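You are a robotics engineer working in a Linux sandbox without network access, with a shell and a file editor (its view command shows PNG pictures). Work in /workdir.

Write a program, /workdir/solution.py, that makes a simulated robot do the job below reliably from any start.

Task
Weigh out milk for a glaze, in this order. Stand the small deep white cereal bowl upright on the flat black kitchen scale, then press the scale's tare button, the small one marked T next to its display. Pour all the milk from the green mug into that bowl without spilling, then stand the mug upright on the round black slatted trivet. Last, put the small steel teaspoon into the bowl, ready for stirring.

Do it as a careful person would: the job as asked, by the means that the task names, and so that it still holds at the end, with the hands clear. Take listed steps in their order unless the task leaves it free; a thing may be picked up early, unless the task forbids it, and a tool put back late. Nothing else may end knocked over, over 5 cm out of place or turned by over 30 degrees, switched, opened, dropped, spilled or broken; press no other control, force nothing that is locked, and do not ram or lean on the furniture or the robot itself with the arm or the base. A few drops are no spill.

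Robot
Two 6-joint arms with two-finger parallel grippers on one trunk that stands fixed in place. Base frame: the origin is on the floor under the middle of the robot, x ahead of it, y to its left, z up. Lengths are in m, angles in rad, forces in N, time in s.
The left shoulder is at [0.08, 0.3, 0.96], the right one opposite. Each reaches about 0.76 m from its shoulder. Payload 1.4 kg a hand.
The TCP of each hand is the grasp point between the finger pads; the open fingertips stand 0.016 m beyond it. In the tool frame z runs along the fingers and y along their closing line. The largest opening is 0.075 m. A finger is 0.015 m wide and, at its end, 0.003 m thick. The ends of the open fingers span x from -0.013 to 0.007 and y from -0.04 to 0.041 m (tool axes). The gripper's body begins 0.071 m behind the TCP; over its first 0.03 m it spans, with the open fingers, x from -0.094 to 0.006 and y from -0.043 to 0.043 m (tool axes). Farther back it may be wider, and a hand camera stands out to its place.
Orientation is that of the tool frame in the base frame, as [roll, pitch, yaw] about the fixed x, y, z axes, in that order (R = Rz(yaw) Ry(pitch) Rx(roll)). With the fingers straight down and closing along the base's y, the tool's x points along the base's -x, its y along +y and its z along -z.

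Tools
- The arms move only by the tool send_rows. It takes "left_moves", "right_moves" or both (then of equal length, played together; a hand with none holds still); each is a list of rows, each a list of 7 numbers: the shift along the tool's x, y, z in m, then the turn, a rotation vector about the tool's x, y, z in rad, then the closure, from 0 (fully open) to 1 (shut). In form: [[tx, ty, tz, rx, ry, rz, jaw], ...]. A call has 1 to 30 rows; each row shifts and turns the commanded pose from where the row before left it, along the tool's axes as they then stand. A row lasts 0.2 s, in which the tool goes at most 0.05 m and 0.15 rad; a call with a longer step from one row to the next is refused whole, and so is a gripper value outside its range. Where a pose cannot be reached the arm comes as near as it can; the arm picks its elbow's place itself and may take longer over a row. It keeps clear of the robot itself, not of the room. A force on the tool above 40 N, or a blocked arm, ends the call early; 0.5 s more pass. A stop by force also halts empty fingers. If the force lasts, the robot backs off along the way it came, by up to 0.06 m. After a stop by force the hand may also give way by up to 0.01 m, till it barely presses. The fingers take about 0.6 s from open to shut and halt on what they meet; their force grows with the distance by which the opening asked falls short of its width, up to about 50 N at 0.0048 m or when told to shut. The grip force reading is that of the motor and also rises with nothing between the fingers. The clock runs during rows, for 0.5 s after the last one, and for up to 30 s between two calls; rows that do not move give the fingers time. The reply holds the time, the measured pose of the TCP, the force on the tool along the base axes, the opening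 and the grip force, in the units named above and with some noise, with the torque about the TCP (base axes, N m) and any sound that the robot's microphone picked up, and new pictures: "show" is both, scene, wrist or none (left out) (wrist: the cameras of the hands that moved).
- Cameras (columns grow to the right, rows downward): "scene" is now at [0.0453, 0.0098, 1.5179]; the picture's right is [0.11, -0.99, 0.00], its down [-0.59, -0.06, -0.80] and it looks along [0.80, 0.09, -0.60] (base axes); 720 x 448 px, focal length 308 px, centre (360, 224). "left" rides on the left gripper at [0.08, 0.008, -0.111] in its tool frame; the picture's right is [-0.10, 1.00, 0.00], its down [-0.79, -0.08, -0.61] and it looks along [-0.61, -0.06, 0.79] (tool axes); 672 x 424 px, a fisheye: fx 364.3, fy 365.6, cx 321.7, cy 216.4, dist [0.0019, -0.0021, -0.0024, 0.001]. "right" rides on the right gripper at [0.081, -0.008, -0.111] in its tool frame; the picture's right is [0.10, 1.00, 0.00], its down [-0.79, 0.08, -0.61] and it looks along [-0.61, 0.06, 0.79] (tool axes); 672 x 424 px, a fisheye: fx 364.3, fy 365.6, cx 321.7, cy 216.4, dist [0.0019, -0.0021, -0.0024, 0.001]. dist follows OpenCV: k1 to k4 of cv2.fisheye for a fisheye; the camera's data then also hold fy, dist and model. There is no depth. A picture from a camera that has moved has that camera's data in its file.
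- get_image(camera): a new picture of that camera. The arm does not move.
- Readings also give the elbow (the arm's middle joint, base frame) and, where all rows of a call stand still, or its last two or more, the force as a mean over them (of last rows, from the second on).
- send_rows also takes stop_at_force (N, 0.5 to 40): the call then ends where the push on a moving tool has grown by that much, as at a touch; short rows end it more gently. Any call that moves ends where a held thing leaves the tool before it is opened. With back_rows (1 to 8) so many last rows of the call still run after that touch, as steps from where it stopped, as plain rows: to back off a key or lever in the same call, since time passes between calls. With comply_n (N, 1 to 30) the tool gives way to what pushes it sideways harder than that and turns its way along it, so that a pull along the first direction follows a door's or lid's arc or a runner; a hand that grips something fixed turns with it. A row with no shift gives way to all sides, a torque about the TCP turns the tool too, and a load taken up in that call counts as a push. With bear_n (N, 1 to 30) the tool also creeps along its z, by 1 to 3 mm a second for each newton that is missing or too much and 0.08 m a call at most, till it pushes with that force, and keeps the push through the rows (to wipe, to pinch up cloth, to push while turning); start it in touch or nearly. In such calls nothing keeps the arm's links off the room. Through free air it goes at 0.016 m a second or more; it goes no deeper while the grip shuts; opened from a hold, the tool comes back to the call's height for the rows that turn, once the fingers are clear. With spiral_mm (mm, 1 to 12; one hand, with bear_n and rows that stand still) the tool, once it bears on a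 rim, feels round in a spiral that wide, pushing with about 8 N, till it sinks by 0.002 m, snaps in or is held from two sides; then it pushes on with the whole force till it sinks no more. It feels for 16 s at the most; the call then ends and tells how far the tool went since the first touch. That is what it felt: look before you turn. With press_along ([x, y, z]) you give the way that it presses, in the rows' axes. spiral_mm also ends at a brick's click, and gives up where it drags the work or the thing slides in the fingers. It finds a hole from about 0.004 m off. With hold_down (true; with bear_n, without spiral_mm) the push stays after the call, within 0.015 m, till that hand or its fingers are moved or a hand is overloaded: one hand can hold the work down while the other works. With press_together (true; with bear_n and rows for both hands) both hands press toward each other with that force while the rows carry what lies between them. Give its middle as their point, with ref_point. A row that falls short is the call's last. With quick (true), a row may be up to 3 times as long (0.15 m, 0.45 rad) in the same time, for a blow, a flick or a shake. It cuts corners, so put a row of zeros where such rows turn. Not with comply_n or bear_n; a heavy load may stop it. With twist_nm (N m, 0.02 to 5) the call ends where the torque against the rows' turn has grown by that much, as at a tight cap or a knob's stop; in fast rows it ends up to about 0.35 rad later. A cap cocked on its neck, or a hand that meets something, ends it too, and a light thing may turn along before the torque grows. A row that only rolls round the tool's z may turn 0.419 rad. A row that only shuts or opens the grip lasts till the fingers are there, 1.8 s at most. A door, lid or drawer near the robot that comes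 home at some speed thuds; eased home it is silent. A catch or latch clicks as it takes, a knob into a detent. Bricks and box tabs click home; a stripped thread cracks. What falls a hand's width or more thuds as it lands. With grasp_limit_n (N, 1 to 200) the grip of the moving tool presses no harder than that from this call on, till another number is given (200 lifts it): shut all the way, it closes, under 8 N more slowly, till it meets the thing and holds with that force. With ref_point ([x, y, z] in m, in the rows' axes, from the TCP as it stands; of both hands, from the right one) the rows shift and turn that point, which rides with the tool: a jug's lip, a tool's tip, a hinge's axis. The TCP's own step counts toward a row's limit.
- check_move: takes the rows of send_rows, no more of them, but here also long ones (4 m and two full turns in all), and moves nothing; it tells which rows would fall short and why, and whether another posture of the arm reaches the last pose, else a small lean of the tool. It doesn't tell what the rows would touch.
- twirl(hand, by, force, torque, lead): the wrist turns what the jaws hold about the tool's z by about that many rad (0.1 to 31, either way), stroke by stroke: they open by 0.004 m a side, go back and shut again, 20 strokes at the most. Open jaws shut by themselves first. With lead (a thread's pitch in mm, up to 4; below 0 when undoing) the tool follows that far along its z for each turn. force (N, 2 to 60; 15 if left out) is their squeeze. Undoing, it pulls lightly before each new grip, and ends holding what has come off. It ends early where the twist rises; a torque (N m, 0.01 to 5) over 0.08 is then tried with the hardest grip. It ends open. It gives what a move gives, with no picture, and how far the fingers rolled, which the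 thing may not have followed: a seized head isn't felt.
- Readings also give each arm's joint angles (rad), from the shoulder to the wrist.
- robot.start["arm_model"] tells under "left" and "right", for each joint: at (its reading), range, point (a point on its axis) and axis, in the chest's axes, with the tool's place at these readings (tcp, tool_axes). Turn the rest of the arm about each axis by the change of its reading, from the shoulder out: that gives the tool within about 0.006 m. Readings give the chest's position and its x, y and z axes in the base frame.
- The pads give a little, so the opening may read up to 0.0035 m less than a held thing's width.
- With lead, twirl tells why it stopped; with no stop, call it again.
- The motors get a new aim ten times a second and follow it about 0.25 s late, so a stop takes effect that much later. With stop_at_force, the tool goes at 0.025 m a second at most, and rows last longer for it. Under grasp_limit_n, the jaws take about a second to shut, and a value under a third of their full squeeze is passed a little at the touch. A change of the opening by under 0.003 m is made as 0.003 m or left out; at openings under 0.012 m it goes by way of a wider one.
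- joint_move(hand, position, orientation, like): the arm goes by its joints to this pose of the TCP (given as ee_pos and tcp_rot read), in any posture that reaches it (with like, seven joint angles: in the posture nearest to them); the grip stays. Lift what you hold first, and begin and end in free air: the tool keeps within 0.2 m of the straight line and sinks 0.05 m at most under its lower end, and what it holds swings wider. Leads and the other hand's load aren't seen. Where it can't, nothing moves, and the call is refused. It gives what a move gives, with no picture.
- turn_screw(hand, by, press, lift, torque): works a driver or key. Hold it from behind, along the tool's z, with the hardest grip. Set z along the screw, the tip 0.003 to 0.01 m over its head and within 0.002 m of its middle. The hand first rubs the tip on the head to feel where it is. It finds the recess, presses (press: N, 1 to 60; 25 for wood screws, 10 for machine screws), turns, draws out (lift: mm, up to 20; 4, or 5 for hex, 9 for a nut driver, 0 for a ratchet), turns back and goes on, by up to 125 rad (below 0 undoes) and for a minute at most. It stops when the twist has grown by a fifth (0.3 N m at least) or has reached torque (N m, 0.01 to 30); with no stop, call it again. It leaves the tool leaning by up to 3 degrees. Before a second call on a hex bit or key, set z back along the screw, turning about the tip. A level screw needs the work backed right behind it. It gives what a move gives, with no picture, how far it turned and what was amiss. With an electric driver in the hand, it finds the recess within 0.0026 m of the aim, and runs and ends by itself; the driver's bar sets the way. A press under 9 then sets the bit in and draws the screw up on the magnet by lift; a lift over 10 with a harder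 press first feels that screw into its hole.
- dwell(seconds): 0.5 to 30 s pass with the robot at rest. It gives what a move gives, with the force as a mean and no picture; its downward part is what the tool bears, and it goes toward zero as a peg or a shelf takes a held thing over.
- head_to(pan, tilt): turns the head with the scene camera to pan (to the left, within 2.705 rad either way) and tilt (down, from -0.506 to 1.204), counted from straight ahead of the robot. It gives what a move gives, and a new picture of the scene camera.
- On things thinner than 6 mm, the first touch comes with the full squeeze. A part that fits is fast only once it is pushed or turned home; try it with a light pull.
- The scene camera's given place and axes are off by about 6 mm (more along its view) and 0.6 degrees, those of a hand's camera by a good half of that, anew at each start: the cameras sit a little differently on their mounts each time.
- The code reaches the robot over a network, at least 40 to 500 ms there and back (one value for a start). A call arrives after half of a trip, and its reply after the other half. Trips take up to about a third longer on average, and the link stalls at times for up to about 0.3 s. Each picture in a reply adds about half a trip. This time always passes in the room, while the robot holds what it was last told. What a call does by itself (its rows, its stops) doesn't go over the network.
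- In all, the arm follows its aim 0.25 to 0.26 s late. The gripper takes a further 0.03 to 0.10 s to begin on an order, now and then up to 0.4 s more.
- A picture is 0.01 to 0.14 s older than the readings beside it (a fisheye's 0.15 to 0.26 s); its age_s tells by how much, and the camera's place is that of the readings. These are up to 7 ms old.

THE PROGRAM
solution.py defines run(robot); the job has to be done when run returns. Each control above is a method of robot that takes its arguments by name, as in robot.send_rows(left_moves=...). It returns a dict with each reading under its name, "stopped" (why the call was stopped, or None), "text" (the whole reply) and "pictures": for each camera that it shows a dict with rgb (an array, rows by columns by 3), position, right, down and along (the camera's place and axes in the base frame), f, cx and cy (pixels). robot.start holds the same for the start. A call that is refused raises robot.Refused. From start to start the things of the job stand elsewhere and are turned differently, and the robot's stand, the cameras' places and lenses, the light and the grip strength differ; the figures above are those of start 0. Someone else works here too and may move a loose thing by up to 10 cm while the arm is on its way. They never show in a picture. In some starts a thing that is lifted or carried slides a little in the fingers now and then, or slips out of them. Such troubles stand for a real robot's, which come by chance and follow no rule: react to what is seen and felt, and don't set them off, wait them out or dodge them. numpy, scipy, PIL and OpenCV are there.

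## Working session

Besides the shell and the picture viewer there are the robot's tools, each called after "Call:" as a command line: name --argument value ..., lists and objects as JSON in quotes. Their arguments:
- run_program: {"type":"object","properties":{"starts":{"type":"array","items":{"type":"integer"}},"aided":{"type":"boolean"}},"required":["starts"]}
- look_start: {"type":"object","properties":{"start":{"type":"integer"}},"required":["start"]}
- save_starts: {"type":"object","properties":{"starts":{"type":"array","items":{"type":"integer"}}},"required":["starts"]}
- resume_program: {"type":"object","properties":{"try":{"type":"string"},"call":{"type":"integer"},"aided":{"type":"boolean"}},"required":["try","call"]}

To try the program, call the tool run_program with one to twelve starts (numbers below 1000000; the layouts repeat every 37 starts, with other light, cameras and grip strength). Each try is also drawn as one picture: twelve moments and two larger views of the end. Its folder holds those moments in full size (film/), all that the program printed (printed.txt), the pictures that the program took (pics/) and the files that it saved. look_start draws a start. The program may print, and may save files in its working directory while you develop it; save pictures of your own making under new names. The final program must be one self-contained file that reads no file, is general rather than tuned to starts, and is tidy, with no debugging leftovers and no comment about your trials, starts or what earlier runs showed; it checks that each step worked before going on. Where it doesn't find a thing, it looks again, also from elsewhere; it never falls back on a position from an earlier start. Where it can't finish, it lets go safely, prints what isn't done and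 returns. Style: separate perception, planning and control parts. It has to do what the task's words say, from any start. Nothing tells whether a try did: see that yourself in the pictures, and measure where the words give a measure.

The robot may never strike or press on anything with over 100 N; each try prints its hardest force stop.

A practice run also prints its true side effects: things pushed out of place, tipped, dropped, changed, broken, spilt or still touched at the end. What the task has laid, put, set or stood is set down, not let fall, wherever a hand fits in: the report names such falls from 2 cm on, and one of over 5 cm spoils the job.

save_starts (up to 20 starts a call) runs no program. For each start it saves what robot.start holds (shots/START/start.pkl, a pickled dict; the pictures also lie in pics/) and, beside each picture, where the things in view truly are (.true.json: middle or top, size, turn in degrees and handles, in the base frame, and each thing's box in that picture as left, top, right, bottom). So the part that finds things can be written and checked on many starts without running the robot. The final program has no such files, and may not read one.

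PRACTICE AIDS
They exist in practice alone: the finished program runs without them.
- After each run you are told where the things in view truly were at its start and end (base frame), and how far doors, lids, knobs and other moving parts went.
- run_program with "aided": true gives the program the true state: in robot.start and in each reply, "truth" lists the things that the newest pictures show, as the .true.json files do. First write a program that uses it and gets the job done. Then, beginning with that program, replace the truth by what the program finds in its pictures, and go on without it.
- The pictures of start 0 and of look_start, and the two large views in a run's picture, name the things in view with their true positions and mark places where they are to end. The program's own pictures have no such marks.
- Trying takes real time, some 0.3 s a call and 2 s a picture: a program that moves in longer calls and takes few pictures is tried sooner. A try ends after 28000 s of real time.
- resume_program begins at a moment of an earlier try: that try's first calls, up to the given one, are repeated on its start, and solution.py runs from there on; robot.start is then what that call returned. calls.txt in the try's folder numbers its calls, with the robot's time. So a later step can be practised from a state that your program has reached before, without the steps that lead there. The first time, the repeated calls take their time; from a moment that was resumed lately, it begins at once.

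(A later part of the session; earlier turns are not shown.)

```bash
cd /workdir; ls; wc -l src/*.py; cat src/a_base.py
```

```text
__pycache__
ck
dev
pics
runs
shots
solution.py
src
start0
  264 src/a_base.py
  496 src/b_see.py
  100 src/c_find.py
  412 src/d_plan.py
  186 src/e_ctl.py
  411 src/f_job.py
 1869 total
"""Weigh out milk for a glaze.

The left arm stands the bowl on the scale and presses tare. The right arm turns the mug until it can
take it by the handle, pours the milk and stands the mug on the trivet. The left arm then lays the
teaspoon into the bowl. Each step is checked, and begun afresh after a setback.

Parts: geometry, perception, planning, control, and the job that strings them together.
"""

from itertools import product

import cv2
import numpy as np
from scipy.spatial.transform import Rotation

rad = np.radians
UP = np.array([0.0, 0.0, 1.0])
SIDES = ("left", "right")
OUTLINED = ("scale", "trivet", "bowl", "mug")

# Sizes of the things (m). A thing's frame lies in the middle of its foot.
TABLE_Z = 0.88
BOWL_R, BOWL_H = 0.075, 0.068
BOWL_WALL = np.array([[0.030, 0.0], [0.053, 0.018], [0.063, 0.032], [0.070, 0.050], [0.075, 0.068]])
SCALE_W, SCALE_D, SCALE_H = 0.169, 0.2195, 0.018
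DISPLAY_AT, DISPLAY_W, DISPLAY_D = np.array([0.0, -0.0856, SCALE_H]), 0.0604, 0.025
BUTTON = np.array([0.055, -0.0858, 0.021])
MUG_R, MUG_H = 0.039, 0.095
MUG_HANDLE = np.array([[0.043, 0, 0.077], [0.052, 0, 0.083], [0.061, 0, 0.080], [0.068, 0, 0.071],
                       [0.072, 0, 0.058], [0.070, 0, 0.045], [0.064, 0, 0.034], [0.055, 0, 0.024],
                       [0.045, 0, 0.019]])
TRIVET_R, TRIVET_H = 0.090, 0.018
FOOT_R = {"bowl": 0.030, "mug": 0.036, "spoon": 0.0}
# Along the spoon, from the end of its handle to its tip: place, half width and height.
SPOON = 0.001 * np.array([[-70, 2, 2], [-62, 5, 2], [-40, 4.7, 3.5], [-20, 3.5, 7.5], [0, 2.5, 11], [18, 1.8, 13],
                          [24, 3, 12], [30, 10, 11], [38, 13.5, 10], [47, 14.5, 10], [56, 13, 10], [64, 9, 10],
                          [70, 2, 10]])

# The hand, in tool axes.
FULL_OPENING = 0.075
FINGER_EDGE = 0.001 * np.array([[3, 24.5, -50], [3, 21, -40], [3, 12.6, -20], [3, 8.6, -10], [3, 6.2, 0],
                                [3, 3.7, 14], [3, 2.5, 17.5], [2, 0, 17.5], [-13, 0, 12], [-23, 0, 0],
                                [-35, 0, -20], [-46, 0, -36], [-50, 0, -50]])


class Setback(Exception):
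    """Something did not go as planned, and the step has to be begun afresh."""


# ======================================================================================
# Geometry
# ======================================================================================

def norm(v):
    return float(np.linalg.norm(v))


def unit(v):
    return np.asarray(v, float) / norm(v)


def wrap(angle):
    return (angle + np.pi) % (2 * np.pi) - np.pi


def turn(vector):
    return Rotation.from_rotvec(vector).as_matrix()


def turn_of(matrix):
    return Rotation.from_matrix(matrix).as_rotvec()


def heading(angle):
    return np.array([np.cos(angle), np.sin(angle), 0.0])


def azimuth(v):
    return float(np.arctan2(v[1], v[0]))


def arc(radius, z, start, end, count, closed=False):
    a = np.linspace(start, end, count, endpoint=not closed)
    return np.column_stack([radius * np.cos(a), radius * np.sin(a), np.full(count, z)])


def circle(radius, z, count):
    return arc(radius, z, 0, 2 * np.pi, count, closed=True)


def spread(points, count, closed=True):
    """Evenly spaced points along a polyline."""
    points = np.vstack([points, points[:1]]) if closed else np.asarray(points)
    s = np.r_[0, np.cumsum(np.linalg.norm(np.diff(points, axis=0), axis=1))]
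    t = (np.arange(count) + 0.5) / count * s[-1]
    return np.column_stack([np.interp(t, s, column) for column in points.T])


def rounded_rectangle(width, depth, corner, z):
    signs = [(1, 1), (-1, 1), (-1, -1), (1, -1)]
    return np.vstack([arc(corner, z, k * np.pi / 2, (k + 1) * np.pi / 2, 7)
                      + [sx * (width / 2 - corner), sy * (depth / 2 - corner), 0]
                      for k, (sx, sy) in enumerate(signs)])


class Pose:
    """A rigid transform. Twists are six numbers in base axes: a turn, then a shift."""

    def __init__(self, p, R=None):
        self.p = np.array(p, float)
        self.R = np.eye(3) if R is None else np.array(R, float)

    def __matmul__(self, other):
        if isinstance(other, Pose):
            return Pose(self.p + self.R @ other.p, self.R @ other.R)
        return np.asarray(other) @ self.R.T + self.p

    def inverse(self):
        return Pose(-self.R.T @ self.p, self.R.T)

    def shifted(self, shift):
        return Pose(self.p + shift, self.R)

    def turned(self, vector, about):
        Q = turn(vector)
        return Pose(about + Q @ (self.p - about), Q @ self.R)

    def twisted(self, twist):
        return Pose(self.p + twist[3:], turn(twist[:3]) @ self.R)

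    def twist_to(self, other):
        return np.r_[turn_of(other.R @ self.R.T), other.p - self.p]

    def toward(self, other, share):
        return self.twisted(share * self.twist_to(other))

    @property
    def yaw(self):
        return azimuth(self.R[:, 0])

    @property
    def tilt(self):
        return float(np.arccos(np.clip(self.R[2, 2], -1, 1)))


def upright(p, yaw=0.0):
    return Pose(p, turn(UP * yaw))


def tool_at(p, bearing, pitch, roll=0.0, point=(0, 0, 0)):
    """The tool pose with `point` (tool axes) at p and the fingers along `bearing`, `pitch`
    below level. With no roll they close sideways and the camera hangs below them."""
    z = np.cos(pitch) * heading(bearing) - np.sin(pitch) * UP
    y = heading(bearing + np.pi / 2)
    R = np.column_stack([np.cross(y, z), y, z]) @ turn([0, 0, roll])
    return Pose(p - R @ np.asarray(point, float), R)


def distance_to(name, pose, points):
    """How far points lie outside a thing, taken as a simple solid."""
    if name == "handle":
        return np.linalg.norm(points[..., None, :] - pose @ MUG_HANDLE, axis=-1).min(-1) - 0.007
    x, y, z = np.moveaxis(pose.inverse() @ points, -1, 0)
    if name == "scale":
        aside, top = np.maximum(np.abs(x) - SCALE_W / 2, np.abs(y) - SCALE_D / 2), SCALE_H
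    elif name == "bowl":
        aside, top = np.hypot(x, y) - np.interp(z, BOWL_WALL[:, 1], BOWL_WALL[:, 0]), BOWL_H
    elif name == "trivet":
        aside, top = np.hypot(x, y) - TRIVET_R, TRIVET_H
    elif name == "mug":
        aside, top = np.hypot(x, y) - MUG_R, MUG_H
    else:
        aside, top = np.hypot(np.maximum(np.abs(x) - 0.056, 0), y) - SPOON[:, 1].max(), SPOON[:, 2].max()
    beyond = np.maximum(z - top, -z)
    return np.where((aside > 0) & (beyond > 0), np.hypot(aside, beyond), np.maximum(aside, beyond))


class Kinematics:
    """Closed-form model of one arm, with its measures taken from the robot's own arm model."""

    MOVING = [0, 1, 3, 4, 5, 6]

    def __init__(self, start, side):
        model = start["arm_model"][side]
        at, points, self.limits = (np.array(model[key])[self.MOVING] for key in ("at", "point", "range"))
        self.sign = 1 if side == "left" else -1
        self.base = np.array(start["chest position"]) + [points[0, 0], points[0, 1], points[1, 2]]
        upper, fore = points[2] - points[1], points[3] - points[2]
        self.offset = norm((points[1] - points[0])[:2])
        self.upper, self.fore = norm(upper), norm(fore)
        self.straight = at[2] - np.arccos(unit(upper) @ unit(fore))
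        in_tool = (points - model["tcp"]) @ np.array(model["tool_axes"]).T
        self.wrist = np.array([in_tool[5, 0], 0.0, in_tool[4, 2]])
        self.link = in_tool[4, 2] - in_tool[3, 2]

    def chain(self, q):
        """Shoulder, elbow, wrist joint and wrist centre, then the tool's pose."""
        out = heading(-self.sign * q[0])
        pitch = q[1] + q[2] + q[3]

        def leaning(angle):
            return np.sin(angle) * out + np.cos(angle) * UP

        joints = self.base + np.cumsum([self.offset * out, self.upper * leaning(q[1]),
                                        self.fore * leaning(q[1] + q[2] - self.straight),
                                        self.link * leaning(pitch)], axis=0)
        swing, roll = self.sign * (q[4] - np.pi / 2), -self.sign * q[5]
        z = np.cos(swing) * leaning(pitch) + np.sin(swing) * np.array([-out[1], out[0], 0.0])
        x = leaning(pitch + np.pi / 2)
        y = np.cross(z, x)
        c, s = np.cos(roll), np.sin(roll)
        R = np.column_stack([c * x + s * y, c * y - s * x, z])
        return joints, Pose(joints[3] - R @ self.wrist, R)

    def pose(self, q):
        return self.chain(q)[1]

    def solve(self, pose):
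        """The joint angles, and how much farther the arm could stretch (below 0: out of reach)."""
        centre = pose @ self.wrist - self.base
        bearing = azimuth(centre)
        out, side = heading(bearing), heading(bearing + np.pi / 2)
        z = pose.R[:, 2]
        pitch = wrap(np.arctan2(z @ out, z[2]) - np.pi / 2) + np.pi / 2
        swing = np.arcsin(np.clip(z @ side, -1, 1))
        r = centre @ out - self.offset - self.link * np.sin(pitch)
        h = centre[2] - self.link * np.cos(pitch)
        span = np.hypot(r, h)
        bend = np.arccos(np.clip((span ** 2 - self.upper ** 2 - self.fore ** 2)
                                 / (2 * self.upper * self.fore), -1, 1))
        lift = np.arctan2(r, h) - np.arctan2(self.fore * np.sin(bend), self.upper + self.fore * np.cos(bend))
        x = np.cos(pitch) * out - np.sin(pitch) * UP
        roll = np.arctan2(z @ np.cross(x, pose.R[:, 0]), pose.R[:, 0] @ x)
        q = np.array([-self.sign * bearing, lift, bend + self.straight, pitch - lift - bend - self.straight,
                      np.pi / 2 + self.sign * swing, -self.sign * roll])
        return q, self.upper + self.fore - span

    def room(self, q):
        """The least angle that is left to a joint's end."""
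        return min(np.min(q - self.limits[:, 0]), np.min(self.limits[:, 1] - q))

    def jacobian(self, q):
        joints, tool = self.chain(q)
        out = heading(-self.sign * q[0])
        side = np.array([-out[1], out[0], 0.0])
        pitch = q[1] + q[2] + q[3]
        axes = np.array([-self.sign * UP, side, side, side,
                         self.sign * (np.sin(pitch) * UP - np.cos(pitch) * out), -self.sign * tool.R[:, 2]])
        origins = np.vstack([self.base, joints, joints[3]])
        return np.vstack([axes.T, np.cross(axes, tool.p - origins).T])

    def bearing(self, p):
        return azimuth(p - self.base)

    def distance(self, p):
        return norm((p - self.base)[:2])


def read_pose(reply, side):
    return Pose(reply[side + "_ee_pos"], Rotation.from_euler("xyz", reply[side + "_tcp_rot"]).as_matrix())


def read_joints(reply, side):
    return np.array(reply[side + "_joint angles"])[Kinematics.MOVING]
```

```bash
cd /workdir; cat src/f_job.py
```

```text
# ======================================================================================
# The job
# ======================================================================================

class Job:
    """The steps of the job. Each starts from what is seen and held, so it can be begun afresh."""

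    TRIES = 8
    WORKPLACE = (0.42, 0.92, -0.55, 0.65)
    HEAD_POSES = ((0.05, 0.78), (0.35, 0.66), (-0.25, 0.66))
    HELD_BETWEEN = {"bowl": (0.003, 0.018), "mug": (0.007, 0.02), "spoon": (0.0006, 0.011)}
    LONGEST_SLIDE = 0.024
    POURING_RATE = rad(25)
    ZERO_WIDTH = 0.535

    def __init__(self, robot):
        self.link = Link(robot)
        self.belief = Belief(self.link)
        self.left, self.right = self.arms = [Arm(side, self.link, self.belief) for side in SIDES]
        self.taken_from = {}

    # ---- looking

    def snap(self, source):
        self.link.call("get_image", camera=source)
        return self.belief.take(source)

    def outlooks(self):
        """Pictures of the table from one place after another."""
        for pan, tilt in self.HEAD_POSES:
            self.link.call("head_to", pan=pan, tilt=tilt)
            yield self.belief.take("scene")
        self.link.call("head_to", pan=self.HEAD_POSES[0][0], tilt=self.HEAD_POSES[0][1])
        for arm in self.arms:
            if not self.belief.carried(arm.side):
                arm.travel(tool_at(arm.kinematics.base + [0.34, -0.12 * arm.kinematics.sign, 0.1], 0.0, rad(68)))
                yield self.snap(arm.side)
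                arm.park()

    def survey(self, *needed):
        """Look over the table until the things that are needed have been seen. Whatever has been
        moved is searched for near its last place first."""
        belief, seen = self.belief, set(self.belief.carrier)
        for picture in self.outlooks():
            supports = belief.update(picture)
            for name in (*OUTLINED, "spoon"):
                if name in seen or (supports.get(name) or 0) >= belief.SUPPORTED:
                    seen.add(name)
                elif name in needed or supports.get(name) is not None:
                    near = [region_round(belief.thing(name).p, 0.14)] if belief.knows(name) else []
                    if any(belief.locate(picture, name, region) for region in near + [self.WORKPLACE]):
                        seen.add(name)
            if seen.issuperset(needed):
                return
        raise Setback("cannot find the " + " and the ".join(sorted(set(needed) - seen)))

    def look(self, arm, *needed, fingers=False):
        """Correct the belief by a picture from the hand, and by one from the head if it holds something.
        A thing that is needed and has been moved is searched for; if it has gone far, plans are void."""
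        belief, load = self.belief, self.belief.carried(arm.side)
        if load:
            self.check_hold(arm)
        pictures = [self.snap(arm.side)]
        if fingers:
            belief.fit_fingers(pictures[0])
        supports = [belief.update(pictures[0])]
        if load and needed:
            pictures.append(self.snap("scene"))
            supports.append(belief.update(pictures[1]))
        for name in needed:
            shown, place = [support[name] for support in supports if support[name] is not None], belief.thing(name).p
            if shown and max(shown) < belief.SUPPORTED:
                found = any(belief.locate(picture, name, region_round(place, 0.12)) for picture in pictures)
                if not found or norm(belief.thing(name).p - place) > 0.025:
                    raise Setback(f"the {name} is not where it was")
        return pictures[0]

    def view(self, arm, name, pitch, swing=0, roll=0, point=(0, 0, 0)):
        """Look at a point of a thing from close by (angles in degrees)."""
        arm.travel(arm.plan.viewpoint(self.belief.thing(name) @ point, rad(pitch), rad(swing), rad(roll)))
        return self.look(arm, name, fingers=True)

    def scale_shows_zero(self, arm):
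        """Read the display with a free hand's camera, and take that hand away again."""
        for pitch, swing, roll in ((68, 0, 0), (50, -15, 60), (50, 15, -60)):
            width = display_width(self.belief, self.view(arm, "scale", pitch, swing, roll, DISPLAY_AT))
            if width is not None:
                arm.park()
                return width < self.ZERO_WIDTH
        raise Setback("cannot read the scale's display")

    def spoon_lies_in_bowl(self):
        arm = self.left
        shows = any(steel_in_bowl(self.belief, self.view(arm, "bowl", *outlook, point=(0, 0, 0.05))) > 0.008
                    for outlook in ((50, -20, 70), (50, 20, -70)))
        arm.park()
        return shows

    def find_handle(self, arm):
        """Look at the mug from several sides until it is plain where its handle points."""
        votes = 0
        for count, outlook in enumerate(((45, 30, -75), (45, -30, 75), (55, 0, 0), (35, 50, -75), (35, -50, 75))):
            votes = votes + handle_votes(self.belief, self.view(arm, "mug", *outlook, point=(0, 0, 0.04)))
            if count and handle_yaw(votes) is not None:
                return self.belief.turn_to("mug", handle_yaw(votes))
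        raise Setback("cannot see the mug's handle")

    def stands_on(self, name, base, within):
        offset = self.belief.thing(name).p - self.belief.thing(base).p
        return name not in self.belief.carrier and norm(offset[:2]) < within and offset[2] > 0.01

    # ---- handling

    def holds(self, arm):
        load = self.belief.carried(arm.side)
        return load is not None and self.HELD_BETWEEN[load][0] < arm.opening < self.HELD_BETWEEN[load][1]

    def holds_well(self, arm):
        return self.holds(arm) and self.belief.slide(self.belief.carried(arm.side)) < self.LONGEST_SLIDE

    def check_hold(self, arm):
        if not self.holds(arm):
            raise Setback(f"the {self.belief.carried(arm.side)} is not in the fingers")

    def reach_for(self, arm, name, grasp, opening):
        """Bring the open fingers round a thing, by a grasp that is given in the thing's frame."""
        def goal(share):
            return stood_off(self.belief.thing(name) @ grasp, share)

        arm.open(opening)
        arm.travel(goal(1.0))
        arm.settle(goal(1.0), 0.005)
        self.look(arm, name)
        arm.line(goal(0.22), speed=0.04)
        arm.settle(goal(0.22))
        self.look(arm, name)
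        arm.line(goal(0.0), speed=0.015)
        arm.settle(goal(0.0), 0.0015)

    def lift(self, arm, name, weight):
        """Shut the fingers on a thing and raise it a little."""
        self.taken_from[name] = pose = self.belief.thing(name)
        arm.grip(0.0)
        self.belief.put(name, pose, arm.side)
        self.check_hold(arm)
        arm.expect_load(pose.p + 0.04 * UP)
        raised = arm.plan.pulled_in(arm.aimed.shifted(0.035 * UP), LOADED_SLACK if weight else 0.005)
        arm.line(raised, speed=0.025, weight=weight)
        self.check_hold(arm)

    def set_down(self, arm, name, spot, *base):
        """Stand the held thing on a spot, which is given as a function of the belief."""
        self.look(arm, *base)
        arm.carry(plan_set_down(arm.plan, name, spot()).shifted(0.02 * UP))
        self.look(arm, *base)
        goal = plan_set_down(arm.plan, name, spot())
        arm.line(goal.shifted(0.008 * UP), speed=0.03)
        arm.line(goal.shifted(-0.003 * UP), speed=0.015)
        self.let_go(arm)
        self.withdraw(arm)

    def put_back(self, arm):
        load = self.belief.carried(arm.side)
        self.set_down(arm, load, lambda: self.taken_from[load].p)

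    def let_go(self, arm):
        """Hand the load over to what lies under it, and open the fingers."""
        load = self.belief.carried(arm.side)
        if load:
            pose = self.belief.thing(load)
            self.belief.put(load, upright(np.r_[pose.p[:2], self.belief.height_under(pose.p)], pose.yaw))
        if arm.weight:
            arm.bear(0.0)
        arm.grip(arm.opened)

    def withdraw(self, arm):
        arm.line(stood_off(arm.aimed), speed=0.03)
        arm.park()
        arm.open(FULL_OPENING)

    def turn_mug(self, arm):
        """Pinch the mug's wall and turn it on the table, with most of its weight taken off."""
        pinch, goal = plan_mug_turn(arm.plan)
        self.reach_for(arm, "mug", pinch, MUG_OPENING)
        mug, hand = self.belief.thing("mug"), arm.aimed
        for opening in (0.03, 0.02, 0.0):
            arm.grip(opening, force=35)
        if arm.opening > 0.002:
            arm.expect_load(mug.p + 0.04 * UP)
            arm.bear(2.3)
            arm.follow(lambda share: mug.toward(goal, share) @ mug.inverse() @ hand, 0.035, 0.28)
        self.belief.put("mug", goal if arm.opening > 0.002 else mug)
        self.let_go(arm)
        arm.line(stood_off(arm.aimed), speed=0.03)

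    def take_mug(self):
        """Take the mug by its handle, after turning it as often as that asks."""
        arm = self.right
        for _ in range(7):
            self.find_handle(arm)
            mug = self.belief.thing("mug")
            grasp = plan_handle_grasp(arm.plan, mug)
            if grasp:
                self.reach_for(arm, "mug", grasp, MUG_OPENING)
                for opening in (0.03, 0.02):
                    arm.grip(opening)
                if self.belief.locate(self.snap(arm.side), "mug", region_round(mug.p, 0.05)):
                    self.belief.turn_to("mug", azimuth(arm.pose.p - self.belief.thing("mug").p))
                return self.lift(arm, "mug", 3.7)
            self.turn_mug(arm)
        raise Setback("the mug's handle does not come round")

    # ---- the steps

    def stand_bowl(self):
        arm = self.left
        if not self.holds(arm):
            self.survey(*OUTLINED, "spoon")
            if self.stands_on("bowl", "scale", 0.045):
                return
            self.view(arm, "scale", 60)
            self.view(arm, "bowl", 65, -15, -50)
            self.reach_for(arm, "bowl", plan_bowl_grasp(arm.plan, bowl_spot(self.belief)), BOWL_OPENING)
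            self.lift(arm, "bowl", 3.0)
        self.set_down(arm, "bowl", lambda: bowl_spot(self.belief), "scale")
        self.survey("bowl", "scale")
        if not self.stands_on("bowl", "scale", 0.045):
            raise Setback("the bowl does not stand on the scale")

    def press_tare(self):
        side, press = plan_press([arm.plan for arm in self.arms])
        arm = self.arms[SIDES.index(side)]

        def above(height):
            return (self.belief.thing("scale") @ press).shifted(height * UP)

        self.view(arm, "scale", 55, 0, -60, DISPLAY_AT)
        arm.open(0.0)
        arm.travel(stood_off(above(0.01), 0.7))
        self.look(arm, "scale")
        arm.line(above(0.012), speed=0.03)
        arm.settle(above(0.012))
        self.look(arm, "scale")
        arm.settle(above(0.01))
        self.link.sounds.clear()
        arm.line(above(-0.003), speed=0.02)
        arm.expect_load(arm.aimed @ FINGERTIP)
        for force in (1.5, 3.0, 4.5):
            if not any("click" in sound for sound in self.link.sounds):
                arm.bear(-force)
        arm.line(stood_off(above(0.003)), speed=0.03, weight=0.0)
        if not self.scale_shows_zero(arm):
            raise Setback("the scale does not show zero")
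        arm.open(FULL_OPENING)

    def pour_milk(self):
        arm = self.right
        if self.holds(arm) and not self.holds_well(arm):
            self.put_back(arm)
        if not self.holds(arm):
            self.survey("bowl", "mug")
            self.take_mug()

        def check_grasp(*needed):
            self.look(arm, *needed)
            if not self.holds_well(arm):
                raise Setback("the mug has slid too far in the fingers")

        def tip(start, end, turn_rate, poured=0.0):
            arm.follow(lambda share: pour.pose(start + share * (end - start)), 0.15 * turn_rate + 0.01, turn_rate,
                       weight=arm.weigh() - poured)

        check_grasp("bowl")
        pour = Pour(arm.plan, self.belief.in_hand("mug"))
        arm.carry(pour.pose(0.0))
        check_grasp("bowl")
        for start, end in ((0.0, Pour.READY / 2), (Pour.READY / 2, Pour.READY)):
            tip(start, end, 0.25)
            check_grasp("bowl")
        # A slow trickle would run down the outside of the mug, so the milk goes out in one sweep.
        tip(Pour.READY, Pour.TOP, self.POURING_RATE, poured=0.6)
        self.link.call("dwell", seconds=3.0)
        self.look(arm)
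        emptied = self.belief.thing("mug").tilt > rad(105)
        tip(Pour.TOP, 0.0, 0.5)
        arm.carry(plan_set_down(arm.plan, "mug", self.taken_from["mug"].p).shifted(0.025 * UP))
        if self.scale_shows_zero(self.left) or not emptied:
            raise Setback("the milk has not all gone into the bowl")

    def stand_mug(self):
        arm = self.right
        if not self.holds(arm):
            self.survey("mug", "trivet")
            if self.stands_on("mug", "trivet", 0.04):
                return
            self.take_mug()
        self.set_down(arm, "mug", lambda: self.belief.thing("trivet") @ (TRIVET_H * UP), "trivet")
        self.survey("mug", "trivet")
        if not self.stands_on("mug", "trivet", 0.04):
            raise Setback("the mug does not stand on the trivet")

    def take_spoon(self):
        """The fingers come to rest on the table and shut gently at first, so as not to flip the spoon."""
        arm, belief = self.left, self.belief
        self.survey("spoon", "bowl")
        arm.travel(belief.thing("spoon") @ plan_spoon_grasp(arm.plan).shifted([0.04, 0, 0.045]))
        if not belief.locate(self.look(arm, fingers=True), "spoon", region_round(belief.thing("spoon").p, 0.075)):
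            raise Setback("the spoon is not where it was")
        grasp = belief.thing("spoon") @ plan_spoon_grasp(arm.plan)
        arm.open(SPOON_OPENING)
        for height, speed in ((0.022, 0.05), (0.01, 0.015)):
            arm.line(grasp.shifted(height * UP), speed)
            arm.settle(grasp.shifted(height * UP))
        arm.expect_load(grasp.p)
        arm.line(grasp, speed=0.015, weight=-3.5)
        arm.grip(0.004, force=7.5)
        if arm.opening > self.HELD_BETWEEN["spoon"][1]:
            raise Setback("the fingers do not shut on the spoon")
        self.lift(arm, "spoon", 0.0)

    def lay_spoon(self):
        arm = self.left
        if not self.holds(arm):
            if "spoon" in self.taken_from and self.spoon_lies_in_bowl():
                return
            self.take_spoon()
        rest = plan_spoon_rest(arm.plan)

        def above(height):
            return (self.belief.thing("bowl") @ rest).shifted(height * UP)

        arm.travel(above(0.075), speed=0.1)
        self.look(arm, "bowl")
        arm.line(above(0.028), speed=0.04)
        arm.settle(above(0.028), 0.003)
        self.look(arm, "bowl")
        arm.line(above(0.0), speed=0.02)
        arm.open(SPOON_RELEASE)
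        self.belief.forget("spoon")
        arm.line(arm.aimed.shifted(-0.04 * arm.aimed.R[:, 2]), speed=0.02)
        if not self.spoon_lies_in_bowl():
            raise Setback("the spoon does not lie in the bowl")

    # ---- going through with it

    def recover(self):
        """Raise full hands a little, take empty ones out of the way, and see how things now stand."""
        halted, self.link.halted = self.link.halted, False
        for arm in self.arms:
            if self.belief.carried(arm.side) and arm.weight and not self.holds(arm):
                arm.lose_load()
            if halted:
                arm.catch_up()
        for arm in self.arms:
            if self.holds(arm) and halted:
                arm.line(arm.aimed.shifted(0.025 * UP), speed=0.03)
                arm.anchor()
            elif not self.holds(arm) and not arm.parked:
                self.let_go(arm)
                self.withdraw(arm)
        self.survey()

    def attempt(self, step):
        """Try a step until it has worked; returns whether it has."""
        for count in range(self.TRIES):
            try:
                if count:
                    self.recover()
                step()
                return True
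            except Setback as setback:
                print(f"Setback: {setback}.")
        return False

    def put_all_back(self):
        for arm in filter(self.holds, self.arms):
            self.put_back(arm)

    def put_all_down(self):
        """Lower whatever is still held onto what lies under it, and take the hands away."""
        for arm in filter(self.holds, self.arms):
            load = self.belief.carried(arm.side)
            gap = self.belief.gaps(thing_spheres(load, self.belief.thing(load))[:, :3]).min()
            arm.line(arm.aimed.shifted(-max(gap, 0.0) * UP), speed=0.02)
            self.let_go(arm)
        self.recover()

    def begin(self):
        for arm in self.arms:
            arm.park()

    def do(self):
        steps = [("move the arms out of view", self.begin),
                 ("stand the bowl on the scale", self.stand_bowl),
                 ("press tare", self.press_tare),
                 ("pour the milk into the bowl", self.pour_milk),
                 ("stand the mug on the trivet", self.stand_mug),
                 ("put the teaspoon into the bowl", self.lay_spoon)]
        while steps and self.attempt(steps[0][1]):
            steps.pop(0)
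        if steps:
            self.attempt(self.recover)
            self.attempt(self.put_all_back)
            self.attempt(self.put_all_down)
            print("Not done: " + "; ".join(name for name, _ in steps) + ".")


def run(robot):
    Job(robot).do()
```

```bash
cd /workdir; cat src/d_plan.py
```

```text
# ======================================================================================
# Planning
# ======================================================================================

# Near full stretch a loaded arm swings and jerks, so it keeps this much of its length in hand.
LOADED_SLACK = 0.02


def hand_spheres(opening):
    """Spheres (x, y, z, radius in tool axes) that outline a hand."""
    finger = np.array([[-0.003, 0.002, 0.013, 0.004], [-0.001, 0.003, 0.0, 0.004], [-0.017, 0.003, 0.0, 0.004],
                       [-0.003, 0.007, -0.02, 0.007], [-0.028, 0.006, -0.02, 0.007], [-0.046, 0.008, -0.034, 0.008],
                       [-0.008, 0.013, -0.052, 0.013], [-0.036, 0.012, -0.052, 0.013], [-0.062, 0.012, -0.052, 0.013],
                       [-0.083, 0.012, -0.058, 0.013]]) + [0, opening / 2, 0, 0]
    body = [[x, y, -0.086, 0.015] for x in (-0.08, -0.044, -0.008) for y in (-0.035, 0.0, 0.035)]
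    camera = [[0.088, -0.012, -0.12, 0.016], [0.088, 0.012, -0.12, 0.016], [0.05, 0, -0.117, 0.01]]
    wrist = [[-0.044, 0, z, 0.038] for z in (-0.13, -0.17, -0.2)]
    return np.vstack([finger, finger * [1, -1, 1, 1], body, camera, wrist])


def thing_spheres(name, pose, swell=0.0):
    """Spheres that outline a thing at a pose."""
    if name == "spoon":
        return np.column_stack([pose @ (SPOON * [1, 0, 1]), SPOON[:, 1] + swell])
    rings = BOWL_WALL if name == "bowl" else [(MUG_R, z) for z in np.linspace(0, MUG_H, 9)]
    points = pose @ np.vstack([circle(radius, z, 16) for radius, z in rings])
    return np.column_stack([points, np.full(len(points), swell)])


def stood_off(pose, share=1.0):
    """The pose from which the fingers come in to a grasp, or that share of the way to it."""
    return pose.shifted(share * (0.012 * UP - 0.042 * pose.R[:, 2]))


class Planner:
    """Tells which poses one arm can take, how much room the hand has there, and how it gets there."""

    def __init__(self, side, belief):
        self.side, self.belief, self.kinematics = side, belief, belief.kinematics[side]

    def pose_at(self, q):
        read = self.kinematics.pose(q)
        return read.twisted(self.belief.hand_errors(self.side, q, read.R) @ self.belief.mean)

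    def joints(self, pose):
        """The motor angles that truly put the hand at this pose, and the stretch that is left."""
        q, slack = self.kinematics.solve(pose)
        for _ in range(2 if slack > -0.04 else 0):
            error = self.belief.hand_errors(self.side, q, pose.R) @ self.belief.mean
            q, slack = self.kinematics.solve(pose.twisted(-error))
        return q, slack

    def margin(self, pose):
        """About how far the pose lies inside the arm's range (m)."""
        q, slack = self.joints(pose)
        return min(slack, 0.15 * (self.kinematics.room(q) - 0.03))

    def forearm_room(self, pose):
        """How far the wrist end of the forearm stays above the table and the flat things on it."""
        return self.kinematics.chain(self.joints(pose)[0])[0][2, 2] - TABLE_Z - 0.07

    def pulled_in(self, pose, slack=0.005):
        """The pose, drawn level toward the shoulder and tipped up as far as the arm's length and its wrist ask."""
        for _ in range(5):
            q, spare = self.joints(pose)
            missing, overbent = max(slack - spare, 0), max(q[3] - self.kinematics.limits[3, 1] + 0.04, 0)
            if missing < 1e-4 and overbent < 1e-3:
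                break
            out = heading(self.kinematics.bearing(pose @ self.kinematics.wrist))
            pose = pose.turned(0.35 * overbent * np.cross(out, UP), pose.p).shifted(-missing * out)
        return pose

    def clearance(self, pose, spheres, ignore=()):
        return float(np.min(self.belief.gaps(pose @ spheres[:, :3], ignore) - spheres[:, 3]))

    def route(self, start, goal, opening, level=False):
        """Poses by way of which the hand and its load get to the goal clear of everything: along
        straight lines where the load has to stay level, else by the joints."""
        spheres, load = hand_spheres(opening), self.belief.carried(self.side)
        if load:
            spheres = np.vstack([spheres, thing_spheres(load, self.belief.in_hand(load))])
        wanted, climb, slack = (0.025, 0.2, LOADED_SLACK) if level else (0.03, 0.1, 0.005)
        ends = [(pose.p, self.clearance(pose, spheres) - 0.003) for pose in (start, goal)]

        def spare(a, b):
            qa, qb = self.joints(a)[0], self.joints(b)[0]
            poses = [a.toward(b, s) if level else self.pose_at(qa + s * (qb - qa)) for s in np.linspace(0, 1, 14)[1:]]
            return min(self.clearance(pose, spheres) - min(wanted, *(gap + climb * norm(pose.p - p) for p, gap in ends))
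                       for pose in poses)

        best = (-np.inf, None)
        lifts = (0.0, 0.02, 0.045, 0.07, 0.11) if level else (0.0, 0.04, 0.08, 0.13)
        for first, last in sorted(product(lifts, lifts), key=sum):
            stops = [pose.shifted(lift * UP) for pose, lift in ((start, first), (goal, last)) if lift]
            stops = [self.pulled_in(pose, slack) for pose in stops + [goal]]
            best = max(best, (min(map(spare, [start] + stops, stops)), stops), key=lambda route: route[0])
            if best[0] >= 0:
                break
        return best[1]

    def parking(self):
        sign = self.kinematics.sign
        return tool_at(self.kinematics.base + [0.24, 0.1 * sign, 0.1], 0.3 * sign, rad(62))

    def viewpoint(self, target, pitch, swing=0.0, roll=0.0):
        """A free pose near the one asked for, from which the hand's camera looks at the target."""
        bearing, spheres = self.kinematics.bearing(target), hand_spheres(FULL_OPENING)
        choices = product(rad([0, 20]), (1.0, 0.6, 0.0), np.arange(0.14, 0.3, 0.02), rad([0, 8, 16]))
        poses = (tool_at(target, bearing + share * swing, pitch - lower - more, roll, point=(0, 0, distance))
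                 for more, share, distance, lower in choices)
        return first_fitting(poses, lambda pose: min(self.margin(pose), self.clearance(pose, spheres) - 0.025),
                             0.015, "look from close by")


def first_fitting(candidates, margin_of, wanted, what):
    """The first candidate with the margin that is wanted, else the one with the widest margin."""
    best = (0.0, None)
    for candidate in candidates:
        best = max(best, (margin_of(candidate), candidate), key=lambda pair: pair[0])
        if best[0] >= wanted:
            break
    if best[1] is None:
        raise Setback(f"there is no way to {what}")
    return best[1]


def plan_set_down(plan, name, spot):
    """The hand's pose at which the held thing stands on a spot. If the thing has slid so far that
    the hand then has no room, it is left leaning on its foot's edge, from where it rights itself."""
    now, in_hand = plan.belief.thing(name), plan.belief.in_hand(name)
    kept = now.yaw + plan.kinematics.bearing(spot) - plan.kinematics.bearing(now.p)

    def hand_for(yaw, lean):
        pose = upright(spot, yaw) @ in_hand.inverse()
        across = heading(azimuth(pose.R[:, 2]) + np.pi / 2)
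        return pose.turned(lean * across, spot).shifted(FOOT_R[name] * np.sin(lean) * UP)

    def margin_of(pose):
        return min(0.4 * plan.margin(pose) + 0.011, plan.clearance(pose, hand_spheres(0.045)) - 0.004)

    for lean in rad([0, 5, 10, 15, 20, 25, 30]):
        poses = [hand_for(kept + aside, lean) for aside in rad(sorted(range(-90, 91, 6), key=abs))]
        if any(margin_of(pose) > 0 for pose in poses):
            break
    return first_fitting(poses, margin_of, 0.014, f"set the {name} down")


# ---- the bowl and the scale

BOWL_OPENING = 0.036
FINGERTIP = np.array([0.0, 0.0, 0.0175])


def bowl_spot(belief):
    """The middle of the scale's plate, or a little nearer to the arms where that is far for them."""
    spot, shift = belief.thing("scale") @ [0, 0.008, SCALE_H], np.zeros(3)
    for side, easy_reach in (("right", 0.74), ("left", 0.68)):
        arm = belief.kinematics[side]
        shift -= max(arm.distance(spot + shift) - easy_reach, 0) * heading(arm.bearing(spot))
    return spot + shift * 0.03 / max(norm(shift), 0.03)


def rim_pinch(around, lean, flare=rad(18), depth=0.027, wall=0.004):
    """The pose, in the bowl's frame, that pinches its wall at an angle round it, leaning along the rim."""
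    out = heading(around)
    down, along = -np.sin(flare) * out - np.cos(flare) * UP, np.sign(lean) * np.cross(UP, out)
    cos, sin = np.cos(lean), abs(np.sin(lean))
    x, z = sin * down - cos * along, cos * down + sin * along
    R = np.column_stack([x, np.cross(z, x), z])
    chord = depth * sin / cos + 0.015 * cos
    radius = (BOWL_R + np.sqrt((BOWL_R - wall) ** 2 - (chord / 2) ** 2)) / 2
    corner = BOWL_H * UP + radius * out + depth * down + (depth * sin / cos - chord / 2) * along
    return Pose(corner - R @ [0.003, 0, 0.017], R)


def plan_bowl_grasp(plan, spot):
    """The most upright pinch, in the bowl's frame, with which the arm also reaches the spot."""
    bowl = plan.belief.thing("bowl")
    bearing = plan.kinematics.bearing(bowl.p)
    placed_at = upright(spot, bowl.yaw + plan.kinematics.bearing(spot) - bearing)
    choices = product((10, 20, 30, 37, 44, 50, 56, 62), (0, 20, 35, 50, 65, 80), (1, -1))
    grasps = (rim_pinch(bearing - bowl.yaw + np.pi + sign * rad(aside), sign * rad(lean)) for lean, aside, sign in choices)

    def margin_of(grasp):
        poses = bowl @ grasp, placed_at @ grasp, placed_at.shifted(0.02 * UP) @ grasp
        room = min(plan.clearance(pose, hand_spheres(BOWL_OPENING), ["bowl"]) for pose in poses[:2])
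        return min(room - 0.005, *map(plan.margin, poses))

    return first_fitting(grasps, margin_of, 0.008, "carry the bowl to the scale")


def plan_press(plans):
    """The side of the arm that is to press the tare button, and the pose, in the scale's frame, at
    which its shut fingers just touch it."""
    scale = plans[0].belief.thing("scale")
    button = scale @ BUTTON
    choices = product((54, 50, 46), plans, (0, 15, -15, 30, -30), (-80, 80))
    presses = ((plan, tool_at(button, plan.kinematics.bearing(button) + rad(swing), rad(pitch), rad(roll), FINGERTIP))
               for pitch, plan, swing, roll in choices)

    def margin_of(press):
        plan, pose = press
        room = plan.clearance(pose, hand_spheres(0.0), ["scale", "table"])
        return min(room, plan.margin(pose.shifted(0.015 * UP)) + 0.005)

    plan, pose = first_fitting(presses, margin_of, 0.016, "reach the tare button")
    return plan.side, scale.inverse() @ pose


# ---- the mug

MUG_OPENING = 0.045
HANDLE_PITCHES = rad([27, 30, 24, 35])
# Pinches of the wall, from the firmest to the one that reaches farthest: pitch, and how far the tips pass the axis.
PINCHES = [(rad(28), 0.005), (rad(22), 0.005), (rad(17), 0.005), (rad(15), 0.0), (rad(13), -0.005),
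           (rad(13), -0.009), (rad(13), -0.013)]


def handle_grasp(pitch):
    """The pose, in the mug's frame, that takes it by the handle. The fingertips stand against its wall
    under the handle's upper root, which keeps it from pivoting, and the camera stays off the table."""
    return tool_at(np.array([0.057, 0, max(0.051, 0.025 + 0.088 * np.cos(pitch) - 0.12 * np.sin(pitch))]), np.pi, pitch)


def wall_pinch(bearing, side, pitch, ahead):
    """The pose, in the mug's frame, that pinches its wall just under the rim, on its left (1) or right (-1)."""
    corner = (MUG_H - 0.004 - 0.015 * pitch) * UP + turn(UP * bearing) @ [ahead, side * (MUG_R - 0.004), 0]
    return tool_at(corner, bearing, pitch, point=(0.003, 0, 0.017))


def room_at_mug(plan, pose):
    """The room that the hand has to take a pose at the mug, and to come in to it."""
    room = plan.margin(pose) + 0.003
    for stage in (pose, stood_off(pose)) if room > 0 else ():
        room = min(room, plan.clearance(stage, hand_spheres(MUG_OPENING), ["mug", "handle"]))
    return room


def plan_handle_grasp(plan, mug):
    """A grasp by the handle for the mug at this pose, or None."""
    if np.cos(mug.yaw - plan.kinematics.bearing(mug.p)) > -0.2:
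        return None
    return next((grasp for grasp in map(handle_grasp, HANDLE_PITCHES) if room_at_mug(plan, mug @ grasp) > 0.007), None)


def mug_places(plan):
    """Free places near the mug that lie amid the other things, and so on the table."""
    belief, mug = plan.belief, plan.belief.thing("mug")
    feet = [belief.thing(name) @ circle(radius, 0, 12) for name, radius in
            (("scale", SCALE_W / 2), ("trivet", TRIVET_R), ("mug", MUG_R), ("spoon", 0.015)) if name in belief.resting()]
    hull = cv2.convexHull(np.vstack(feet)[:, :2].astype(np.float32))
    out = heading(plan.kinematics.bearing(mug.p))
    places = [mug.p - back * out + aside * np.cross(UP, out)
              for back, aside in product(np.arange(0, 0.16, 0.025), np.arange(-0.075, 0.08, 0.025))]

    def free(place):
        way = mug.p + np.linspace(0, 1, 9)[:, None] * (place - mug.p) + 0.012 * UP
        gaps = plan.belief.gaps(way, ["mug", "handle", "table"]) - MUG_R
        inside = cv2.pointPolygonTest(hull, place[:2].tolist(), True)
        return gaps.min() >= min(gaps[0] - 0.001, 0.012) and gaps[-1] > 0.012 and inside > MUG_R

    return [mug.p] + [place for place in places if norm(place - mug.p) > 0.001 and free(place)]


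def plan_mug_turn(plan):
    """The next pinch (in the mug's frame) and the pose to slide the mug to with it, on the shortest
    way to a mug whose handle can be taken. Angles are counted in steps from the handle."""
    mug, step, steps = plan.belief.thing("mug"), rad(10), np.arange(36)
    handle = np.column_stack([MUG_HANDLE[1:-1], np.full(len(MUG_HANDLE) - 2, 0.007)])

    def clears_handle(k, side):
        return np.abs(wrap(k * step + side * np.pi / 2)) > rad(55)

    def room(place, k, side, pinch):
        return room_at_mug(plan, upright(place, mug.yaw) @ wall_pinch(k * step, side, *pinch))

    def facing(place):
        return steps[np.cos(mug.yaw + steps * step - plan.kinematics.bearing(place)) > 0.2]

    def handle_is_free(pose):
        return plan.clearance(pose, handle, ["mug", "handle", "table"]) > 0.004

    def effort_left(place):
        """For each turn of the mug, the number of pinches that it would still need at this place."""
        poses = [upright(place, mug.yaw + k * step) for k in steps]
        fits = np.array([plan_handle_grasp(plan, pose) is not None for pose in poses])
        effort = np.where(fits, 0.15 * sum(~np.roll(fits, shift) for shift in (-2, -1, 1, 2)), np.inf)
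        ways = {side: [k for k in facing(place) if room(place, k, side, PINCHES[1]) > 0.013] for side in (1, -1)}
        for _, side in product(range(4 if all(map(handle_is_free, poses)) else 0), ways):
            for a, b in product(ways[side], repeat=2):
                effort = np.minimum(effort, np.where(clears_handle(a - steps, side), 1, np.inf) + np.roll(effort, a - b))
        return effort

    def slides_freely(pinch, goal, least):
        poses = (mug.toward(goal, share) for share in np.linspace(1, 0, 9)[:-1])
        return all(room_at_mug(plan, pose @ pinch) > least and handle_is_free(pose) for pose in poses)

    picks = [(wall_pinch(a * step, side, *pinch), rank, min(room(mug.p, a, side, pinch), 0.012))
             for a, side, (rank, pinch) in product(facing(mug.p), (1, -1), enumerate(PINCHES)) if clears_handle(a, side)]
    least = min(0.008, max(spare for _, _, spare in picks) - 0.001)
    options = []
    for place in mug_places(plan):
        effort, way = effort_left(place), norm(place - mug.p)
        for (pinch, rank, spare), k in product(picks, range(-14, 15)):
            if spare > max(least, -0.005) and np.isfinite(effort[k]) and (k or way):
                cost = effort[k] + 1.5 * way + 0.01 * abs(k) + 0.15 * rank - 50 * spare
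                options.append((cost, pinch, spare, upright(place, mug.yaw + k * step)))
    for _, pinch, spare, goal in sorted(options, key=lambda option: option[0]):
        if slides_freely(pinch, goal, spare - 0.002):
            return pinch, goal
    raise Setback("there is no way to turn the mug's handle toward the hand")


class Pour:
    """A way to tip the mug to the left over the bowl. The lip moves in over the rim as the mug
    tips, and stays as low as the room between mug and bowl allows."""

    READY, TOP = rad(45), rad(116)
    TILTS, BACK = rad([0, 20, 40, 70, 116]), [0.105, 0.07, 0.045, 0.035, 0.015]
    HEIGHTS = np.arange(0.02, 0.13, 0.004)

    def __init__(self, plan, in_hand):
        self.plan, self.in_hand = plan, in_hand
        self.margin, self.short, self.lip, self.ways = -np.inf, 0.0, 0.0, (0.0, 0.0)
        for short in (0.0, 0.01, 0.02, 0.03):
            for lip in rad([-90, -80, -100, -70, -110, -60]):
                margins, ways = zip(*(self.best_way(tilt, short, lip) for tilt in (self.READY, self.TOP)))
                if min(margins) > self.margin + 0.001:
                    self.margin, self.short, self.lip, self.ways = min(margins), short, lip, ways
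            if self.margin > 0.008:
                break

    def best_way(self, tilt, short, lip):
        """The margin of reach at one tilt, and the direction of pouring that gives it."""
        def margin_of(way):
            pose = self.pose_for(tilt, short, lip, way)
            rooms = self.plan.margin(pose), self.plan.joints(pose)[1] - LOADED_SLACK + 0.005, self.plan.forearm_room(pose)
            return min(*rooms, 0.015) - 0.002 * abs(way - np.pi / 2)

        return max((margin_of(way), way) for way in rad(np.arange(45, 136, 15)))

    def pose_for(self, tilt, short, lip, way):
        bowl = self.plan.belief.thing("bowl")
        bearing = self.plan.kinematics.bearing(bowl.p)
        toward = heading(bearing + way)
        R = turn(np.cross(UP, toward) * tilt) @ turn(UP * (bearing + way - lip))
        at = bowl.p + BOWL_H * UP - np.interp(tilt, self.TILTS, self.BACK) * toward - short * heading(bearing)
        pose = Pose(at - R @ (MUG_R * heading(lip) + MUG_H * UP), R) @ self.in_hand.inverse()
        spheres = np.vstack([hand_spheres(0.014), thing_spheres("mug", self.in_hand, 0.006)])
        points = pose @ spheres[:, :3] + self.HEIGHTS[:, None, None] * UP
        room = np.min(self.plan.belief.gaps(points, ["mug", "handle", "spoon"]) - spheres[:, 3], axis=1)
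        return pose.shifted(np.interp(0.012, np.maximum.accumulate(room), self.HEIGHTS) * UP)

    def pose(self, tilt):
        """The hand's pose at a tilt, for the mug as it now sits in the fingers."""
        self.in_hand = self.plan.belief.in_hand("mug")
        short = self.short + np.interp(tilt, [0.0, self.READY], [0.035, 0.0])
        return self.pose_for(tilt, short, self.lip, np.interp(tilt, [self.READY, self.TOP], self.ways))


# ---- the spoon

SPOON_OPENING = 0.021
SPOON_RELEASE = 0.02
SPOON_HELD_AT = 0.007
FINGER_END = np.array([[-0.008, 0.0, 0.018], [0.007, 0.0, 0.018]])


def plan_spoon_grasp(plan):
    """The pose, in the spoon's frame, that has the shut fingers' ends on the table under its arched handle.
    The finger toward the robot should be the higher one and close to the spoon, or it may catch on the table's edge."""
    spoon = plan.belief.thing("spoon")
    safe_side, place = 8 * np.sin(spoon.yaw), np.array([SPOON_HELD_AT, -0.002 * np.sin(spoon.yaw), 0.0])
    choices = sorted(product((12, 20, 28), range(-32, 33, 4), range(-24, 25, 4)),
                     key=lambda c: 0.7 * abs(c[0] - 12) + abs(c[1] - safe_side) + 0.7 * abs(c[2]))
    turns = (turn(UP * rad(skew)) @ turn([rad(aside), 0, 0]) @ turn([0, -rad(lean), 0]) @ np.diag([1, -1, -1])
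             for lean, aside, skew in choices)
    grasps = (Pose(place - np.r_[0.011 * R[:2, 2], min(FINGER_END @ R[2])], R) for R in turns)

    def margin_of(grasp):
        room = plan.clearance(spoon @ grasp, hand_spheres(SPOON_OPENING), ["spoon", "table"])
        return min(room, plan.margin(spoon @ grasp), plan.margin((spoon @ grasp).shifted(0.01 * UP)) + 0.003)

    return first_fitting(grasps, margin_of, 0.006, "take the spoon")


def plan_spoon_rest(plan):
    """The hand's pose, in the bowl's frame, at which the held spoon lies as flat in the bowl as the fingers allow."""
    bowl, in_hand = plan.belief.thing("bowl"), plan.belief.in_hand("spoon")
    bearing, shaft = plan.kinematics.bearing(bowl.p), spread(SPOON * [1, 0, 1], 40, closed=False)
    wall = bowl @ np.vstack([circle(radius - 0.002, z, 72) for radius, z in [*spread(BOWL_WALL[2:], 6, False), BOWL_WALL[-1]]])
    hand, options = hand_spheres(SPOON_RELEASE), []
    for swing, pitch, roll in product(range(-45, 46, 15), range(0, 56, 6), range(-105, 106, 5)):
        pose = tool_at(bowl.p + 0.013 * UP, bearing + rad(swing), rad(pitch), rad(roll), in_hand @ shaft[-1])
        along = (pose @ in_hand).R[:, 0]
        slope = np.arctan2(-along[2], norm(along[:2]))
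        for past in (0.02, 0.01, 0.0, -0.01) if rad(32) < slope < rad(60) else ():
            options.append((slope - 4 * past + 0.1 * abs(rad(swing)), pose.shifted(past * unit(along * [1, 1, 0]))))

    def off_wall(points):
        return np.linalg.norm(points[:, None] - wall, axis=-1).min(1) - 0.002

    def margin_of(pose):
        room = min(plan.margin(pose), plan.margin(pose.shifted(0.05 * UP)) + 0.01)
        for stage in (pose, pose.shifted(-0.015 * pose.R[:, 2])) if room > 0 else ():
            room = min(room, np.min(off_wall(stage @ hand[:, :3]) - hand[:, 3]), plan.clearance(stage, hand, ["bowl"]))
        return min(room, off_wall(pose @ in_hand @ shaft).min() + 0.003) if room > 0 else room

    poses = (pose for _, pose in sorted(options, key=lambda option: option[0]))
    return bowl.inverse() @ first_fitting(poses, margin_of, 0.008, "lay the spoon into the bowl")
```

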